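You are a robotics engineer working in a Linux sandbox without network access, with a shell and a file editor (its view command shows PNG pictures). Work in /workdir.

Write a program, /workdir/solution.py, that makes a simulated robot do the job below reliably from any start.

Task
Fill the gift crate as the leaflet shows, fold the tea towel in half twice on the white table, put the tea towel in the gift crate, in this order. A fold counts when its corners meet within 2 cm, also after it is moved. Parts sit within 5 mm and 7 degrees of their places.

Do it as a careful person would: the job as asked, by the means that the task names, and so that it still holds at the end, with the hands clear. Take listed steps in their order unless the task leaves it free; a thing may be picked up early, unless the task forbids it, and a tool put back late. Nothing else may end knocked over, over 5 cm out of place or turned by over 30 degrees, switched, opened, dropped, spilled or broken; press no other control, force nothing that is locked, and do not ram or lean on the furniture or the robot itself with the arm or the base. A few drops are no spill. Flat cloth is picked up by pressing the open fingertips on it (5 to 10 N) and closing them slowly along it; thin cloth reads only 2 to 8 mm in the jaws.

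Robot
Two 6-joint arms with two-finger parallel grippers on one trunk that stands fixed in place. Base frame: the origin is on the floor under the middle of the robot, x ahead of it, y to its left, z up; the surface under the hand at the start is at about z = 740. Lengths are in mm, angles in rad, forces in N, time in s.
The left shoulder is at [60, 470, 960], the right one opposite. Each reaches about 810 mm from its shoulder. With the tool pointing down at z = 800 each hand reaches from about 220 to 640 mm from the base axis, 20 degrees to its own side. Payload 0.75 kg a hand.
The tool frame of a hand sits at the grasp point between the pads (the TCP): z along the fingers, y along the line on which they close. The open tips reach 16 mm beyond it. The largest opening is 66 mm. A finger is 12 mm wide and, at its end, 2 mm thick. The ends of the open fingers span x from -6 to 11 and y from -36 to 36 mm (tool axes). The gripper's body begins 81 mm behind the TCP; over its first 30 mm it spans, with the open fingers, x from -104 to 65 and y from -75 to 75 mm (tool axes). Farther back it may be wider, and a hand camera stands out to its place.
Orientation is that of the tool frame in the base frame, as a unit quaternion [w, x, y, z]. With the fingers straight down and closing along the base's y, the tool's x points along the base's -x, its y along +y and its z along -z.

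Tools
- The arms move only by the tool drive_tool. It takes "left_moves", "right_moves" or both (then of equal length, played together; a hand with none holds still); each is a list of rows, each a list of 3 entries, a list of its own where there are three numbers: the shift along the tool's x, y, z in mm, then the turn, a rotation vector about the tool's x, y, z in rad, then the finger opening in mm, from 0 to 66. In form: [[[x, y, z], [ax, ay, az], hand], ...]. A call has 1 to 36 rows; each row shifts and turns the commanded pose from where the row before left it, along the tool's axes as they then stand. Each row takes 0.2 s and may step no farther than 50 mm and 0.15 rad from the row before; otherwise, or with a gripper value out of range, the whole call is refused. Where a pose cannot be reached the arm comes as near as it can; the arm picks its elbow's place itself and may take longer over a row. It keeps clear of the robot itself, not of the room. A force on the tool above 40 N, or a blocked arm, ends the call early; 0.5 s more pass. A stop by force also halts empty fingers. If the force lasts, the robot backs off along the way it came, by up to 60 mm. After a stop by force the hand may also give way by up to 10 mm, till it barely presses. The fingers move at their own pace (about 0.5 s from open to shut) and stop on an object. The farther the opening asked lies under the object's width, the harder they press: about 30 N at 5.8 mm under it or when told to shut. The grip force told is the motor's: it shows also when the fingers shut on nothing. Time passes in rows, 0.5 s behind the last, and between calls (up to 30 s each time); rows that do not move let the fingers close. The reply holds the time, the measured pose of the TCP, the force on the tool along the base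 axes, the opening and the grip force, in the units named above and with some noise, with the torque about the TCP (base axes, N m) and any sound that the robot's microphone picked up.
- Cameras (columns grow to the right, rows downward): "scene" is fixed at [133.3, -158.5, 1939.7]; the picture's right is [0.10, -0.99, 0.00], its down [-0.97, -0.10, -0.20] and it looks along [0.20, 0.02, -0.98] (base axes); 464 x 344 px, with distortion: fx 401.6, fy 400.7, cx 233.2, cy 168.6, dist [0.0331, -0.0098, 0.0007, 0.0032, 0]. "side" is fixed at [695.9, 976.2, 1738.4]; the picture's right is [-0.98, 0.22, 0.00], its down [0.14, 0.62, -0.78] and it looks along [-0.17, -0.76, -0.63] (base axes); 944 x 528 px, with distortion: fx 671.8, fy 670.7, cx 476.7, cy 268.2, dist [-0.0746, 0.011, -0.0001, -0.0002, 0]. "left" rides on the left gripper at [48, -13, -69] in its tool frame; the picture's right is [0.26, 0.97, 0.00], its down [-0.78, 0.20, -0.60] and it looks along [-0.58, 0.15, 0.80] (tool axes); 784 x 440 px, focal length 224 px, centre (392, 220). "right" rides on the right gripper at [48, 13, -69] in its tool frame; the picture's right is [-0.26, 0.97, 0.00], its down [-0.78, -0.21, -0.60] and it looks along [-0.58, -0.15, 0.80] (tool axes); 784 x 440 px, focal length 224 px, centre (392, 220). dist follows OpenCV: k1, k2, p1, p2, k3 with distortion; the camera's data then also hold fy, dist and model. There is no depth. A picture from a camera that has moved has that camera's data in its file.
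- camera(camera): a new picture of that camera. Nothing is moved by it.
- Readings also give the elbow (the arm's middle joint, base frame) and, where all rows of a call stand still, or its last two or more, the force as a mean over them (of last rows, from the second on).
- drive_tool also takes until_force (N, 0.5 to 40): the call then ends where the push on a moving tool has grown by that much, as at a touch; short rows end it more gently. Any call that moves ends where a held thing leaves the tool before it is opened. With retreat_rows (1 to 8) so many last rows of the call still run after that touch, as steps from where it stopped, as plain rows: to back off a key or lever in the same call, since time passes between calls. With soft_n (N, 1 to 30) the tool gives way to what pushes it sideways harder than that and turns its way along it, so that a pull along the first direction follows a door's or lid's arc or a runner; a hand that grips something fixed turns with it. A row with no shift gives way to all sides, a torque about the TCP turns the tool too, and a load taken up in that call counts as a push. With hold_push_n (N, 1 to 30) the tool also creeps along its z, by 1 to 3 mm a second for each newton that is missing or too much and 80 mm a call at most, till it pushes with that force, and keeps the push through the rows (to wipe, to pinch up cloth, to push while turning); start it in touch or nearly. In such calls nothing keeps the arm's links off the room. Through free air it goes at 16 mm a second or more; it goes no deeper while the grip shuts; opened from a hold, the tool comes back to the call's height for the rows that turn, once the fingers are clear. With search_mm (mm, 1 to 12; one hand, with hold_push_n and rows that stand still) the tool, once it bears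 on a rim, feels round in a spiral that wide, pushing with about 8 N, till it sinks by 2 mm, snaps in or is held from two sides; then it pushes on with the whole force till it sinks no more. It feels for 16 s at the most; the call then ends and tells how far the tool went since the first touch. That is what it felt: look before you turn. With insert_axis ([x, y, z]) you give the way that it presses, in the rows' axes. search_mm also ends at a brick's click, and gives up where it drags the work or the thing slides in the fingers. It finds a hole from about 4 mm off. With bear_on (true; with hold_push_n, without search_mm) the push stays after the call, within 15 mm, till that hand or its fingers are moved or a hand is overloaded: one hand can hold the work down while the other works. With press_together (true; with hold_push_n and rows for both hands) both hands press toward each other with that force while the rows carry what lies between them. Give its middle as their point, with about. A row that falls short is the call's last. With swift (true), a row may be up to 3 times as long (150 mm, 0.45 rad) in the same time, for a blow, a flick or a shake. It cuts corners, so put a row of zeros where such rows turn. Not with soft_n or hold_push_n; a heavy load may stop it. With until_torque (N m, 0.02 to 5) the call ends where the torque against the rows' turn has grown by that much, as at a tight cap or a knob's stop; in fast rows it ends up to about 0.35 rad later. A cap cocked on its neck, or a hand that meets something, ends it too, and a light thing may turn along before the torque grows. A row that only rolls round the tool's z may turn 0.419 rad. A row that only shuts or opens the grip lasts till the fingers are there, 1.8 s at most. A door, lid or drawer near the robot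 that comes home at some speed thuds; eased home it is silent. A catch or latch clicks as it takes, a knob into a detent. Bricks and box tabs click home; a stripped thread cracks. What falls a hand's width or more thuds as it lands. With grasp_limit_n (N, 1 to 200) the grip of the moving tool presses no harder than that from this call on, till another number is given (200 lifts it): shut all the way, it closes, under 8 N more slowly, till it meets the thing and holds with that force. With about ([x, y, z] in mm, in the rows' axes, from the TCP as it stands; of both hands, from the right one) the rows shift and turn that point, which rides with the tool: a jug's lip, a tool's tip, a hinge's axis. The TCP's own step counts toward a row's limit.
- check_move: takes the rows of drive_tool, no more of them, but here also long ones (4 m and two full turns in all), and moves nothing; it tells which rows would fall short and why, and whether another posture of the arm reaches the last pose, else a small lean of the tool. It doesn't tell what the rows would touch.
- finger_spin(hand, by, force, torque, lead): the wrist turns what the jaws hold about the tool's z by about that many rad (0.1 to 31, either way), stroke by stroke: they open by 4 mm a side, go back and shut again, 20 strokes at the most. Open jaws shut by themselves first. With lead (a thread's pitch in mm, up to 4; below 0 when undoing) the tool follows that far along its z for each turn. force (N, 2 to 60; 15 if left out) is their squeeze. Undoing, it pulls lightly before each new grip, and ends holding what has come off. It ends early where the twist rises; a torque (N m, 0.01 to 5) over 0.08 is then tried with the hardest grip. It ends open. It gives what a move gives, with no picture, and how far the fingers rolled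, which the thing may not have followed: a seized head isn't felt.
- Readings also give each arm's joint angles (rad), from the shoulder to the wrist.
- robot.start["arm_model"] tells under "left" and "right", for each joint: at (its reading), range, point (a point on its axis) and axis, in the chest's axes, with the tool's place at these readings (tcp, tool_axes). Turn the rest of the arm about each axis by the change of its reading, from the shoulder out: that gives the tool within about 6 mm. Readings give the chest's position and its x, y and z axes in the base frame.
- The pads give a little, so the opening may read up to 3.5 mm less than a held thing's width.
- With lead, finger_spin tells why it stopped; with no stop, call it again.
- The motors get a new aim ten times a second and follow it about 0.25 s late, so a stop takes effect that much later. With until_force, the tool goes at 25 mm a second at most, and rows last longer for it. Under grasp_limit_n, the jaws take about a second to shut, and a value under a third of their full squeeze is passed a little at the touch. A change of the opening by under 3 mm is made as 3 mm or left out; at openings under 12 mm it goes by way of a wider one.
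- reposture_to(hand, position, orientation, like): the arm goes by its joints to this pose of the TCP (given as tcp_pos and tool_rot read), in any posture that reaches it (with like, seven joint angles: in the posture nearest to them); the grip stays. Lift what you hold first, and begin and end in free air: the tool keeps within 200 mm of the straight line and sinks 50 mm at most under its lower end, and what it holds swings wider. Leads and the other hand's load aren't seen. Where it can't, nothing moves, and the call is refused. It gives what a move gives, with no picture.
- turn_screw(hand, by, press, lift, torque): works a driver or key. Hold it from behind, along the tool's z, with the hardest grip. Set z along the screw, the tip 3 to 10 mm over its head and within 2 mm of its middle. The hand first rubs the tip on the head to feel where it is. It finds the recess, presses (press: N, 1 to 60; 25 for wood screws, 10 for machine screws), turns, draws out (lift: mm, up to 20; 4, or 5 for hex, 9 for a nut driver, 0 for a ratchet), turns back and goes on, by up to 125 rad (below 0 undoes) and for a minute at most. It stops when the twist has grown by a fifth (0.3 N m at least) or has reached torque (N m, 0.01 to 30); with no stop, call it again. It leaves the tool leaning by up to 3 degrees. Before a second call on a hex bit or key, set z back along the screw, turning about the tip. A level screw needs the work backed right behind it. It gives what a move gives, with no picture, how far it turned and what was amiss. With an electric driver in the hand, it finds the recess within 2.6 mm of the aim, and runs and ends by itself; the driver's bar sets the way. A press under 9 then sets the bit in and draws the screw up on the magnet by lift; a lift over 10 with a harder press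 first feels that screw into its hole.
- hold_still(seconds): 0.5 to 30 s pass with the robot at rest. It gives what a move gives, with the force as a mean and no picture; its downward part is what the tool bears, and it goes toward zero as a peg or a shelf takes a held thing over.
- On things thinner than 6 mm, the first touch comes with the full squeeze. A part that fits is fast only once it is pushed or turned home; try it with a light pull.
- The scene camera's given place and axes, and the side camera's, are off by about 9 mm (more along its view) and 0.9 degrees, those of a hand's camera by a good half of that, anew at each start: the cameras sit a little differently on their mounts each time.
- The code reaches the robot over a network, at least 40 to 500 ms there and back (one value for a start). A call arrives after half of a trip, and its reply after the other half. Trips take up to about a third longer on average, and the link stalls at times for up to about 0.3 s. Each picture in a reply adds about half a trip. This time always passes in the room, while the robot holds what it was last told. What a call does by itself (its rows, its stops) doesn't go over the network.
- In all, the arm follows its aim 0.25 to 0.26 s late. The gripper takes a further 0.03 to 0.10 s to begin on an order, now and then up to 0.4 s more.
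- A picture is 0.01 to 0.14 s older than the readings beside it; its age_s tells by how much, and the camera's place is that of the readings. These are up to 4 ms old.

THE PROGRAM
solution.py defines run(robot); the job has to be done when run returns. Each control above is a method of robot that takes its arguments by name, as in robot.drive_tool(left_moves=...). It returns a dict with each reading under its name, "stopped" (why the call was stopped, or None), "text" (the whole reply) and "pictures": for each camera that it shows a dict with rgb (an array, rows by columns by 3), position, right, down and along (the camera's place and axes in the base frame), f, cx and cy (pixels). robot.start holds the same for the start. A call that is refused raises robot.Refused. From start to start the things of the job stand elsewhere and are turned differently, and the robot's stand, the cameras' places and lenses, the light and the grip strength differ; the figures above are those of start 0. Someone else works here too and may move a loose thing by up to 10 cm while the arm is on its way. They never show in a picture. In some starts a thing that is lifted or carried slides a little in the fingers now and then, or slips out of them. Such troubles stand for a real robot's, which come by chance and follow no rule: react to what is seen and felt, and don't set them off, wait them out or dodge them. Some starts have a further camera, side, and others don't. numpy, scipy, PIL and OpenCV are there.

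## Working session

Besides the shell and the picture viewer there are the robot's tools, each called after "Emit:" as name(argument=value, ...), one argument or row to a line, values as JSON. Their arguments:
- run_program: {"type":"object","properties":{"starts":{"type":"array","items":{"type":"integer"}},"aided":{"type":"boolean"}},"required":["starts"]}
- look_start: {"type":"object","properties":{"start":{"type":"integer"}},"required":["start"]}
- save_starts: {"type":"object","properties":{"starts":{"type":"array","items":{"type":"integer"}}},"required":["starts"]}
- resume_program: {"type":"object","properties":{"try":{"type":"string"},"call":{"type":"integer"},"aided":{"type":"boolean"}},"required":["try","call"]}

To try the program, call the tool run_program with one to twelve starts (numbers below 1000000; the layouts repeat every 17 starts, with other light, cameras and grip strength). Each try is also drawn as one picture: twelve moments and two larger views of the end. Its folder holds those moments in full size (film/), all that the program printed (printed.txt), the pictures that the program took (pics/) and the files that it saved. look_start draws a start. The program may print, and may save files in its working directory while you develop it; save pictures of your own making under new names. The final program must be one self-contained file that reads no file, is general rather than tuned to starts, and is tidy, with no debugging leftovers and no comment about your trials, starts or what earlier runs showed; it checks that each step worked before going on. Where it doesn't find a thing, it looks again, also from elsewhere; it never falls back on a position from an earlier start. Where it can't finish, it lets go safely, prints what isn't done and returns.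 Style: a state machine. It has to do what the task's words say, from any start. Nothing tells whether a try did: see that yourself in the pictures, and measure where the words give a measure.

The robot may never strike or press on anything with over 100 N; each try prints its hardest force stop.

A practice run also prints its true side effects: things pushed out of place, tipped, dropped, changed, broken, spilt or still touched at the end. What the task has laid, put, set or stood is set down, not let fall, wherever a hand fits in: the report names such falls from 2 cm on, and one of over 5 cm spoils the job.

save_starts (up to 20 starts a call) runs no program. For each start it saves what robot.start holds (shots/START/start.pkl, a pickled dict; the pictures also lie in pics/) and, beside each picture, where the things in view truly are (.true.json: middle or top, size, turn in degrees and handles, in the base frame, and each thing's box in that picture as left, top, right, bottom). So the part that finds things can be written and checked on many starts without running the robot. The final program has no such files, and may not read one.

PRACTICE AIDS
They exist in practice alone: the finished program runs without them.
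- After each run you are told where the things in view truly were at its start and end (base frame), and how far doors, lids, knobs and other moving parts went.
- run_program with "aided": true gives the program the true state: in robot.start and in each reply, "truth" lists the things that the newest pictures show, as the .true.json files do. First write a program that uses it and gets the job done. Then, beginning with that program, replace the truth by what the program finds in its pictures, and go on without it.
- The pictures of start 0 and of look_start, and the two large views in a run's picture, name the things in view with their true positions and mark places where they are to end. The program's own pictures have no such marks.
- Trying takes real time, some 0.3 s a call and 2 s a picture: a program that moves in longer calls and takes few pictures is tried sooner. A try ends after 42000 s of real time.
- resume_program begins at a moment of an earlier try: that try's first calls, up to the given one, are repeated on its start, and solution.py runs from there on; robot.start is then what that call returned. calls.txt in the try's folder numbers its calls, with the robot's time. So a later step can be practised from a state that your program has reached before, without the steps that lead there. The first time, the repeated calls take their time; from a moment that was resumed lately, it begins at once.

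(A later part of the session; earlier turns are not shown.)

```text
                          for placing in placings if pick[1] is placing[1])
        if direct[1] is not None or part.model in JARS.values():
            return direct
        cost, pick = handover(part, self.left, self.ways(self.left, part, T), self.right, placings)[:2]
        return direct if pick is None else (cost, self.left, *pick[1:])

    def sight(self, arm, part, belief):
        """What is known of the part's pose after a look with the hand's camera."""
        fit = part.model.refit(self.bench.look(arm, alone=True), belief)
        dbg('  sight', part.name, fit.count, fit.merit, g6(fit.x), 'err', err(part, fit.pose))  # DEV
        if fit.merit < (0.4 if isinstance(belief, Belief) else 0.22):
            raise Trouble("it is not where it was")
        return fit

    def close_in(self, arm, part, grip, T, shift, turn):
        """Guide the hand onto a part that is expected at T, and shut it. Gives the part's pose in the hand."""
        bench = self.bench
        belief = Belief(T, shift, turn, T @ pose(part.model.high * UP / 2))
        oblique = side_look(arm, T @ grip.tool, bench.surroundings(arm)) if grip.width < 30 else None
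        if oblique is not None:
            bench.go(arm, oblique, OPEN)
            with contextlib.suppress(Trouble):
                belief = self.sight(arm, part, belief)
        bench.go(arm, backed(belief.pose @ grip.tool, 65), OPEN)
        belief = self.sight(arm, part, belief)
        bench.move(Path(arm).open(grip.wide).line(backed(belief.pose @ grip.tool, 28), 25))
        bench.settle(arm, tries=1)
        T = self.sight(arm, part, belief).pose
        bench.move(Path(arm).line(backed(T @ grip.tool, 24)).line(T @ grip.tool, 12))
        bench.settle(arm, within=2.0, tries=1)
        bench.squeeze(arm, 0)
        dbg('  closed', arm.width, g6(gap(T @ grip.tool, arm.pose)))  # DEV
        if not grip.fits(arm.width):
            raise Trouble("the fingers missed it")
        held = inv(arm.pose) @ T
        return shifted(held, -EY * apply(held @ grip.tool, TIP)[1])

    def take(self, part, arm, grip, T):
        bench = self.bench
        dbg('pick', part.name, arm.side, gs(grip))  # DEV
        if norm(bench.other(arm).pose[:3, 3] - T[:3, 3]) < 450:
            bench.move(bench.aside(bench.other(arm)))
        part.in_hand = self.close_in(arm, part, grip, T, vec(7, 7, 2), vec(0.015, 0.015, 0.02))
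        part.arm, part.grip, part.pose = arm, grip, None
        for model in [model for model in bench.marks if part.model in model.members]:
            del bench.marks[model]
        bench.move(Path(arm).by(8 * UP).by(40 * UP, 14))
        bench.check_load(part)

    def pick(self):
        part = self.part
        choice = self.best_pick(part, part.pose, self.placings(part))
        if choice[1] is None:
            choice = cheapest((cost, arm, grip, T) for arm in self.bench.arms
                              for cost, grip, T in self.ways(arm, part, part.pose))
        if choice[1] is None:
            raise Trouble("no hand can take it")
        self.take(part, *choice[1:])
        return State.CARRY

    def carry(self):
        """Choose how the part gets from the hand that holds it to its place."""
        part, placings = self.part, self.placings(self.part)
        if part.arm is self.right and any(placing[1] is part.grip for placing in placings):
            return State.PLACE
        if part.arm is self.left and part.model not in JARS.values():
            return State.HAND_OVER
        return State.SET_ASIDE

    def hand_over(self):
        bench, part, giver, taker = self.bench, self.part, self.left, self.right
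        plan = handover(part, giver, [(0, part.grip)], taker, self.placings(part))
        if plan[1] is None:
            return State.SET_ASIDE
        _, _, (_, grip, _), T, turn = plan
        dbg('hand over', gs(grip), plan[0], T[:3, 3], heading(T[:3, 0]), heading(turn[:3, 0]))  # DEV
        bench.go(giver, T @ inv(part.in_hand))
        bench.check_load(part)
        held = self.close_in(taker, part, grip, giver.pose @ part.in_hand @ turn, 4.0, 0.025)
        bench.squeeze(giver, part.grip.wide)
        part.arm, part.grip, part.in_hand = taker, grip, held
        bench.move(Path(giver).line(backed(giver.goal, 50), 25))
        return State.PLACE

    def free_places(self, part, attitude, wish, reserved=None):
        """Poses on the table with room for the part in an attitude, those nearest to a wish first."""
        bench = self.bench
        room = bench.free_space(bench.things(part) + [(solid, pose()) for solid in (bench.heap, reserved) if solid])
        spots, space = FLOOR[::4, ::4].reshape(-1, 3), room[::4, ::4].ravel()
        cost = np.linalg.norm(spots - wish, axis=1) + 300 * ramp(space, 75, 30) + 1e4 * (space < 26)
        for spot, turn in itertools.product(spots[np.argsort(cost)[:240]], ROUND[:12:3]):
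            T = pose(spot) @ turn @ attitude
            if at_floor(room, apply(T, part.model.points)).min() > 5:
                yield T

    def put_down(self, part, T):
        bench, arm = self.bench, part.arm
        seat = T @ inv(part.in_hand)
        bench.go(arm, shifted(seat, 40 * UP))
        bench.move(Path(arm).line(shifted(seat, 8 * UP), 15))
        bench.settle(arm, tries=1)
        bench.move(Path(arm).line(shifted(seat, -2.5 * UP), 3))
        self.let_go(part, T, part.grip.wide)

    def let_go(self, part, T, opening):
        bench, arm = self.bench, part.arm
        bench.squeeze(arm, opening)
        part.arm, part.pose = None, T
        away = [backed(shifted(arm.goal, rise * UP), distance) for rise, distance in ((0, 25), (12, 50), (20, 70))]
        bench.move(Path(arm).line(away[0], 12).line(away[1]).open(OPEN).line(away[2]))

    def set_aside(self):
        """Put the part where it can be taken with a better grip, or by the other hand."""
        bench, part, placings = self.bench, self.part, self.placings(self.part)
        for place in self.free_places(part, pose(), vec(420, -20, TABLE)):
            T = access(part.arm, part, place, part.grip, part.grip.wide, bench.obstacles())[1]
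            if T is not None and self.best_pick(part, T, placings)[1] is not None:
                dbg('set aside', T[:3, 3])  # DEV
                self.put_down(part, T)
                return State.PICK
        raise Trouble("there is no room to set it down")

    def watch(self, part):
        """Measure the held part against the crate; a thin one from the side as well."""
        bench = self.bench
        bench.check_load(part, *map(bench.look_at_crate, bench.arms[part.model in JARS.values():]))

    def vantage(self, point, tool):
        """A pose from which the left hand's camera sees a point under the right hand at `tool`, best from its side."""
        obstacles = self.bench.obstacles() + [(hand(OPEN), shifted(tool, z * UP)) for z in (0, -50)]

        def cost(T):
            sight = at_height(point - (T @ self.left.seat)[:3, 3], 0)
            return (20 * ramp(clearance(hand(OPEN), T, obstacles, 40), 40, 20) + self.left.strain(T) / 2 + norm(sight) / 100
                    + 3 * abs(unit(sight) @ toward(tool_yaw(tool))))
        return min((gaze(self.left, point, distance, yaw, 0.85) for distance in range(220, 460, 40)
                    for yaw in (0, -0.4, 0.4, -0.8, 0.8)), key=cost)

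    def thread(self, arm, part, T):
        """Start the divider into its slots: one end first, then that end against the wall, then the other."""
        def held(along, depth, tilt, across=0.0, yaw=0.0):
            end = DIVIDER.high * EX
            return T @ pose(end + (along, across, part.entry - depth), rot((0, tilt, yaw))) @ pose(-end) @ inv(part.in_hand)
        path, tilt = Path(arm), 4 * DEG
        path.line(held(-3.5, -3, tilt), 4)
        for i, depth in enumerate(np.linspace(-3, 8, 31)):
            path.add(held(-3.5, depth, tilt, across=2 * math.sin(i * math.pi / 6)))
        path.line(held(3.5, 8, tilt), 2)
        for i, share in enumerate(np.linspace(1, 0, 31)):
            path.add(held(3.5, 8, share * tilt, yaw=0.01 * math.sin(i * math.pi / 6)))
        self.bench.move(path.line(held(0, 9, 0), 2))
        self.watch(part)
        off = gap(np.eye(4), inv(T) @ arm.pose @ part.in_hand)
        dbg('  thread', g6(off), g6(gap(arm.goal, arm.pose)), arm.force, seat_err(part))  # DEV
        if abs(off[4]) > 2.2 * DEG:
            raise Trouble("one end has missed its slot")

    def sink(self, arm, part, T):
        """Lower the part to T. Where it meets an edge, lift it off and try next to that place."""
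        for radius, angle in HOPS:
            seat = shifted(T, radius * toward(tool_yaw(arm.goal) + angle * DEG)) @ inv(part.in_hand)
            height, stalls = gap(seat, arm.pose)[2], 0
            if radius:
                self.bench.move(Path(arm).line(shifted(arm.goal, (arm.pose - arm.goal)[2, 3] * UP + 4 * UP), 4)
                                .line(shifted(seat, (height + 4) * UP), 3))
                self.bench.settle(arm, within=0.8, tries=1)
            while height > 1.0 and stalls < 2:
                press = 5 if height > part.entry - 7 else 14
                path = Path(arm).correct(0 if stalls else 0.8, height=False)
                self.bench.move(path.line(shifted(seat, max(height - press, -2.5) * UP), press / 3))
                before, height = height, gap(seat, arm.pose)[2]
                dbg('  sink', radius, angle, g6(gap(seat, arm.pose)), arm.force)  # DEV
                stalls = stalls + 1 if height > before - 2 else 0
            if height < 8:
                return
        raise Trouble("it does not go in")

    def place(self):
        bench, part, arm = self.bench, self.part, self.right
        cost, turned = access(arm, part, bench.crate @ part.home, part.grip, part.grip.ajar, bench.obstacles())
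        if turned is None:
            return State.SET_ASIDE
        home = inv(bench.crate) @ turned
        dbg('place', part.name, cost)  # DEV

        def above(height):
            return shifted(bench.crate @ home, (part.entry + height) * UP) @ inv(part.in_hand)
        bench.go(arm, above(25))
        if part.model not in JARS.values():
            bench.go(self.left, self.vantage(turned[:3, 3] + 45 * UP, above(25)), OPEN)
        for height in (14, 12) if part.model is DIVIDER else (6, 3):
            self.watch(part)
            bench.move(Path(arm).line(above(height), 10))
            bench.settle(arm, within=0.8)
        if part.model is DIVIDER:
            self.thread(arm, part, bench.crate @ home)
        self.sink(arm, part, bench.crate @ home)
        self.let_go(part, bench.crate @ home, part.grip.ajar)
        return State.CHECK_PART

    def seated(self, part, views, slack):
        """Whether the part sits in its place in these views, give or take `slack` mm."""
        bench = self.bench
        home = bench.crate @ part.home
        middle = pose(part.model.high * UP / 2)
        fit, merits = Belief(home, (3, 3, 4), part.wobble, home @ middle), []
        for view in views:
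            fit = part.model.refit(bench.masked(view, part), fit, bench.crate)
            merits += [fit.merit] * fit.count
            dbg('verify', part.name, view.arm.side, fit.count, fit.merit, g6(gap(np.eye(4), inv(home @ middle) @ fit.pose @ middle)), 'true', seat_err(part))  # DEV
        off = gap(np.eye(4), inv(home @ middle) @ fit.pose @ middle)
        part.last = fit.pose
        return (len(merits) > 14 and np.mean(merits) > 0.45 and norm(off[:2]) < slack and abs(off[2]) < 5
                and norm(off[3:5]) < 6 * DEG)

    def check_part(self):
        """See that the part sits in its place; in doubt, look again from above."""
        bench, part, arm = self.bench, self.part, self.right
        jar = part.model in JARS.values()
        slack = min(3.3 + part.retries, 5) if jar else 6
        part.packed = True
        views = [bench.look_at_crate(arm) for arm in bench.arms[jar:]]
        if not jar:
            bench.move(bench.aside(self.left))
        if self.seated(part, views, slack):
            return State.NEXT_PART
        views = []
        for yaw, lean in ((-0.7, 0.4), (0.7, 0.4), (0, 0.1)):
            bench.go(arm, gaze(arm, (bench.crate @ part.home)[:3, 3], 230 + part.model.high[2], yaw, lean), OPEN)
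            views.append(bench.look_at_crate(arm))
            if len(views) > 1 and self.seated(part, views[-2:], slack):
                return State.NEXT_PART
        part.packed, part.pose, part.retries = False, None, part.retries + 1
        raise Trouble("it does not sit in its place")
```

```bash
cd /workdir; cat src/e_models.py; sed -n '/def shades/,/^class EdgeFit/p' src/b_view.py | grep -v '^$'
```

```text
# --------------------------------------------------------------------------
# The rigid things of the job: their shapes, and finding them in a picture
# --------------------------------------------------------------------------

DRIFT = np.r_[0.7, 0.7, 0.7, vec(0.2, 0.2, 0.2) * DEG]  # how far two views of a still thing may disagree


class Belief:
    """A pose, with the spread of its error in the frame `pivot`."""

    def __init__(self, T, shift, turn, pivot=None):
        self.pose, self.pivot = T, pose(T[:3, 3]) if pivot is None else pivot
        self.root = np.diag(np.r_[np.ones(3) * shift, np.ones(3) * turn])


class Model(Solid):
    """A thing that is known by its outline. Its frame lies in the middle of its foot.

    `tones` tells for each part how it stands out from what is behind it (None: not at all).
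    """

    def __init__(self, colour, parts, tones, members=None):
        super().__init__(*parts)
        self.colour, self.tones, self.members = colour, tones, members or [self]
        self.shown = [i for i, tone in enumerate(tones) if tone is not None]

    def outline(self, view, T):
        """Edges that should show with the thing at T, and their tones."""
        edges, tones = [], []
        length = max(3.5, 7 * norm(T[:3, 3] - view.eye) / view.focal[0])
        for i in self.shown:
            rim = np.concatenate([pieces(a, b, length) for a, b in self.silhouette(i, apply(inv(T), view.eye))])
            rest = view.cover([apply(T, self.parts[j]) for j in self.shown if j != i])
            edges.append(rim[sample(rest, view.project(apply(T, rim.mean(1)))) == 0])
            tones += [self.tones[i]] * len(edges[-1])
        return np.concatenate(edges), np.reshape(tones, (-1, 3))

    def fit(self, view, guess, shift, turn, pivot=None):
        return self.refit(view, Belief(guess, shift, turn, pivot))

    def refit(self, view, belief, crate=None):
        """Fit the pose in all six ways. The result can serve as the belief for a further view.

        At the `crate`, its walls hide some edges, and what lies behind the others may be light or dark.
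        """
        edges, tones = self.outline(view, belief.pose)
        if crate is not None:
            seen = ~behind_boxes(apply(inv(crate), view.eye), apply(inv(crate) @ belief.pose, edges.mean(1)), CRATE.boxes)
            edges, tones = edges[seen], tones[seen] if self.colour in LID_TONES else ANY
        pivot, root = belief.pivot, belief.root
        inside = inv(pivot) @ belief.pose
        fit = EdgeFit(view, lambda u: apply(pivot @ twist(root @ u) @ inside, edges), tones, np.ones(6))
        fit.root = np.linalg.cholesky(root @ np.linalg.inv(np.eye(6) + fit.info / 6) @ root.T + np.diag(DRIFT ** 2))
        fit.x, fit.info = root @ fit.x, np.linalg.inv(root).T @ fit.info @ np.linalg.inv(root)
        fit.pose, fit.pivot, fit.size = pivot @ twist(fit.x) @ inside, pivot, (self.high - self.low).max()
        fit.merit = fit.score * min(1, 0.3 + self.filled(view, fit.pose)) if fit.share else 0.0
        return fit

    def filled(self, view, T):
        """How much of the thing's place in the picture has its colour."""
        if self.colour is None:
            return 1.0
        inside = view.cover([apply(T, self.parts[i]) for i in self.shown]) > view.hidden
        return float(view.likeness(self.colour, inside).sum() / (inside.sum() + 3))


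def sweep(view, image, probes, low, high, yaws, count, cell=4.0):
    """Level poses in an area at which the image is higher at each probe's first point than at its second."""
    border = math.ceil(np.hypot(probes[..., 0], probes[..., 1]).max() / cell) + 1
    layers = {z: view.read(image, floor_plan(vec(*low) - border * cell, vec(*high) + border * cell, cell, TABLE + z))
              for z in np.unique(probes[..., 2])}

    def around(point):
        i, j = np.round(point[:2] / cell).astype(int)
        return layers[point[2]][border + i:i - border, border + j:j - border]
    scores = np.array([sum(np.fmax(np.minimum(around(a) - around(b), 1), 0)
                           for a, b in np.dstack([apply(level((0, 0, 0), yaw), probes)[..., :2], probes[..., 2]]))
                       for yaw in yaws])
    peaks = np.argwhere((scores == ndimage.maximum_filter(scores, 9)) & (scores > 0.2 * len(probes)))
    found = []
    for k, i, j in peaks[np.argsort(-scores[tuple(peaks.T)])][:300]:
        T = level((low[0] + i * cell, low[1] + j * cell, TABLE), yaws[k])
        if len(found) < count and all(norm(gap(T, other) * (1, 1, 1, 60, 60, 60)) > 20 for other in found):
            found.append(T)
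    return found


def rectangle(lo, hi, z):
    """The four sides of a level rectangle, anticlockwise."""
    c = [(lo[0], lo[1], z), (hi[0], lo[1], z), (hi[0], hi[1], z), (lo[0], hi[1], z)]
    return list(zip(c, c[1:] + c[:1]))


class Crate(Model):
    """The crate's y axis points toward the bays of the jars."""

    OUTER, INNER, RIM, FLOOR, SLOT, SOCKET_TOP = 133.0, 125.0, 40.0, 6.0, 68.0, 34.0
    SOCKETS = {"spoon": (-108, 86.5), "dipper": (-108, 115.5)}
    BAYS = {"red": (-67.75, 99), "purple": (-13.25, 99), "yellow": (41.25, 99), "green": (96.2, 99)}

    def __init__(self):
        o, i = self.OUTER, self.INNER
        self.edges, self.edge_tones = np.zeros((0, 2, 3)), np.zeros((0, 3))
        self.lines(rectangle((-o, -o), (o, o), self.RIM), 22, ANY)
        self.lines(rectangle((-o, -o), (o, o), 1), 44, ANY)
        self.lines(rectangle((-i, -i), (i, i), self.RIM), 21, DARKER)
        self.walls = len(self.edges)
        self.boxes = [((-o, -o, 0), (o, -i, self.RIM)), ((-o, i, 0), (o, o, self.RIM)),
                      ((-o, -o, 0), (-i, o, self.RIM)), ((i, -o, 0), (o, o, self.RIM))]
        for x in -95 + 54.5 * np.arange(4):
            self.boxes.append(((x - 1.6, 75, 0), (x + 1.6, i, 28)))
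            self.lines(rectangle(*self.boxes[-1], 28)[1::2], 17, LIGHTER)
        for x, y in itertools.product((-i, i - 7), (self.SLOT - 8.5, self.SLOT + 3.5)):
            self.boxes.append(((x, y, 0), (x + 7, y + 5, 38)))
            self.lines(rectangle(*self.boxes[-1], 38), 10, LIGHTER)
        for place in self.SOCKETS.values():
            self.lines(arc(at_height(place, self.SOCKET_TOP), 9, 10), 9, LIGHTER)
            self.lines(arc(at_height(place, self.SOCKET_TOP - 1), 4.1, 6), 9, DARKER)
        super().__init__("wood", [box(*corners) for corners in self.boxes], [ANY] * 4)

    def lines(self, lines, length, tone):
        edges = np.concatenate([pieces(a, b, length) for a, b in lines])
        self.edges = np.concatenate([self.edges, edges])
        self.edge_tones = np.vstack([self.edge_tones, np.tile(tone, (len(edges), 1))])

    def outline(self, view, T):
        seen = ~behind_boxes(apply(inv(T), view.eye), self.edges.mean(1), self.boxes)
        return self.edges[seen], self.edge_tones[seen]


BROWNER = 0.6 * DARKER + 0.6 * WARMER
LID_TONES = {"red": vec(0.9, -0.9, -0.2), "purple": vec(-0.2, -0.9, 0.9),
             "yellow": vec(0.3, 0.7, -1.0), "green": vec(-1.2, 1.2, -0.2)}
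SHAFT = cylinder(3.5, 0, 75, 12)

CRATE = Crate()
JARS = {colour: Model(colour, [cylinder(21.5, 44, 57, 32), cylinder(22.5, 0, 44)], [tone, None])
        for colour, tone in LID_TONES.items()}
DIVIDER = Model("wood", [box((-124, -3, 0), (124, 3, 42))], [BROWNER])
BLOCK = Model("wood", [box((-45, -22, 0), (45, 22, 18))], [BROWNER])
SPOON = Model(None, [SHAFT, ellipsoid((10.2, 2, 16.2), 88)], [DARKER, ANY])
DIPPER = Model("wood", [SHAFT, cylinder(9.5, 75, 97)], [ANY] * 2)
HOLDER = Model("wood", [box((-45, -18, 0), (45, 18, 12))] + [cylinder(9, 12, 40) + x * EX for x in (-28, 28)],
               [WARMER] * 3)


def printed(*corners):
    """A patch on the leaflet, its corners given to the right of its middle and up from its foot."""
    return [up * unit((0.51, 0, 1)) + vec(depth, -right, 0) for right, up in corners for depth in (0, 0.5)]


# The leaflet with its stand, and the lower row of its pictures, which no shelf hides.
LEAFLET = Model("wood", [[(x, y, z) for x, z in ((-2, 0), (134, 268), (195, 0)) for y in (-212, 212)],
                         printed((83, 14), (185, 14), (185, 118), (83, 118)),
                         printed((-62, 28), (38, 12), (62, 95), (-38, 108)),
                         printed((-183, 22), (-103, 8), (-88, 70), (-163, 82))], [None] + [BROWNER] * 3)


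def joined(*members):
    """One model of several, each given with its pose."""
    return Model("wood", [apply(T, part) for model, T in members for part in model.parts],
                 [tone for model, _ in members for tone in model.tones], [model for model, _ in members])


def best_fit(view, model, guesses, shift, turn, least=0.5):
    """The best of the fits from some guesses, or None if none shows enough of the thing."""
    best = None
    for guess in guesses:
        fit = model.fit(view, guess, shift, turn)
        worth = fit.merit * min(1, 2 * fit.used.mean())
        if worth > least:
            best, least = fit, worth
    return best


def brownness(view):
    return (view.shades @ vec(2.2, -0.5, -3.2)) * (1 - view.likeness("red"))


def find_crate(view, low, high):
    side = [[(t, 129, Crate.RIM), (t, 119, Crate.RIM)] for t in np.linspace(-110, 110, 9)]
    probes = np.concatenate([apply(level((0, 0, 0), k * math.pi / 2), side) for k in range(4)]).round()
    guesses = sweep(view, 7 * view.shades.mean(-1), probes, low, high, np.arange(0, 90, 2) * DEG, 6, 3.0)
    return best_fit(view, CRATE, guesses, 6, 0.03, 0.36)


def find_jar(jar, view, low, high):
    probes = np.array([[r * toward(a) + 54 * UP for r in (inner, 33)]
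                       for a in np.arange(12) * math.pi / 6 for inner in (7, 16)])
    guesses = sweep(view, view.likeness(jar.colour), probes, low, high, [0], 6)
    return best_fit(view, jar, guesses, (5, 5, 3), 0.02)


def find_divider(view, low, high):
    probes = np.array([[(x, 0, 32), (x, y, 32)] for x in (-115, -95, -75, -55, 55, 75, 95, 115) for y in (-26, 26)]
                      + [[(x, y, 18), (x, 3 * y, 18)] for x in (-30, 0, 30) for y in (-14, 14)], float)
    guesses = sweep(view, brownness(view), probes, low, high, np.arange(-90, 90, 3) * DEG, 8)
    return best_fit(view, DIVIDER_IN_BLOCK, guesses, (8, 8, 5), (0.03, 0.03, 0.05))


def find_leaflet(view, low, high):
    pairs = [((inner, up), (outer, up)) for inner, outer in ((172, 198), (96, 70), (25, 66), (-40, -74), (-160, -196))
             for up in (35, 55)] + [((right, 32), (right, 2)) for right in (-125, 10, 105, 165)]
    probes = np.array([printed(*pair)[::2] for pair in pairs]).round()
    guesses = sweep(view, brownness(view), probes, (520, low[1]), high, np.arange(-21, 22, 3) * DEG, 5)
    return best_fit(view, LEAFLET, guesses, (6, 6, 3), (0.01, 0.02, 0.03), 0.25)


def find_holder(view, low, high):
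    probes = np.array([[(x, y, 10), (x, 4 * y, 10)] for x in (-36, 0, 36) for y in (-8, 8)]
                      + [[(x, 0, 10), (1.6 * x, 0, 10)] for x in (-38, 38)]
                      + [[(x, 0, z), (x + d, 0, z)] for x in (-28, 28) for z in (60, 98) for d in (-20, 20)], float)
    guesses = sweep(view, brownness(view), probes, low, high, np.arange(-90, 90, 12) * DEG, 8)
    guesses = [T @ level((0, 0, 0), yaw) for T in guesses for yaw in (0, math.pi)]
    return best_fit(view, FULL_HOLDER, guesses, (6, 6, 4), (0.03, 0.03, 0.12))


IN_BLOCK, IN_HOLDER = pose(6 * UP), {"spoon": pose((-28, 0, 12)), "dipper": pose((28, 0, 12))}
DIVIDER_IN_BLOCK = joined((BLOCK, pose()), (DIVIDER, IN_BLOCK))
FULL_HOLDER = joined((HOLDER, pose()), (SPOON, IN_HOLDER["spoon"]), (DIPPER, IN_HOLDER["dipper"]))
    def shades(self):
        """Log colours, counted from the white of the table."""
        spots = floor_plan((260, -250), (620, 400), 6, TABLE).reshape(-1, 3)
        colours = sample(self.rgb, self.project(spots[self.shows(spots)]))
        if len(colours) < 500:
            colours = self.rgb[self.hidden == 0][::20]
        palest = colours.min(1)
        white = np.median(colours[palest >= np.percentile(palest, 65)], 0)
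        self.tints.append(np.log((white + 1) / (white[1] + 1)))
        usual = np.median(self.tints, 0)
        white = (white[1] + 1) * np.exp(np.clip(self.tints[-1], usual - 0.05, usual + 0.05))
        return np.log(cv2.GaussianBlur(self.rgb, (0, 0), 0.6) / white + np.float32(0.04))
    def likeness(self, colour, where=...):
        """For each pixel, from 0 to 1, how much it has one of the HUES."""
        (hue, width, strength), shades = HUES[colour], self.shades[where]
        red, blue = (shades[..., i] - shades[..., 1] for i in (0, 2))
        off = abs(wrap(np.arctan2(blue, red) - hue * DEG)) / DEG
        return ramp(off, 1.6 * width, width) * ramp(np.hypot(red, blue), 0.4 * strength, strength)
    def read(self, image, points):
        """The values of an image of this view at points, not a number where they are out of sight."""
        return sample(np.where(self.hidden, np.nan, image).astype(np.float32), self.project(points), np.nan)
def floor_plan(low, high, cell, z):
    """A level grid of points; the first index runs along x."""
    x, y = np.meshgrid(np.arange(low[0], high[0], cell), np.arange(low[1], high[1], cell), indexing="ij")
    return np.stack([x, y, np.full(x.shape, z)], -1).astype(float)
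def behind_boxes(eye, points, boxes):
    """Which points are covered, seen from the eye, by axis-parallel boxes (low, high corner)."""
    boxes = np.asarray(boxes, float)
    d = (eye - points)[:, None] + 1e-9
    t0 = (boxes[:, 0] + 0.15 - points[:, None]) / d
    t1 = (boxes[:, 1] - 0.15 - points[:, None]) / d
    enter, leave = np.minimum(t0, t1).max(-1), np.maximum(t0, t1).min(-1)
    return ((enter < leave) & (leave > 0) & (enter < 1)).any(1)
def arc(centre, radius, count, first=0.0, last=2 * math.pi):
    """Short edges along a level circle, anticlockwise."""
    angles = np.linspace(first, last, count + 1)
    radius = radius * (1 + (angles[1] - angles[0]) ** 2 / 11)
    p = np.asarray(centre, float) + radius * np.array([toward(a) for a in angles])
    return np.stack([p[:-1], p[1:]], 1)
# How the colour left of an edge differs from that on its right.
ANY = vec(0, 0, 0)
LIGHTER = vec(0.4, 0.4, 0.2)
DARKER = -LIGHTER
WARMER = vec(1.2, 0.3, -1.5)
class EdgeFit:
```

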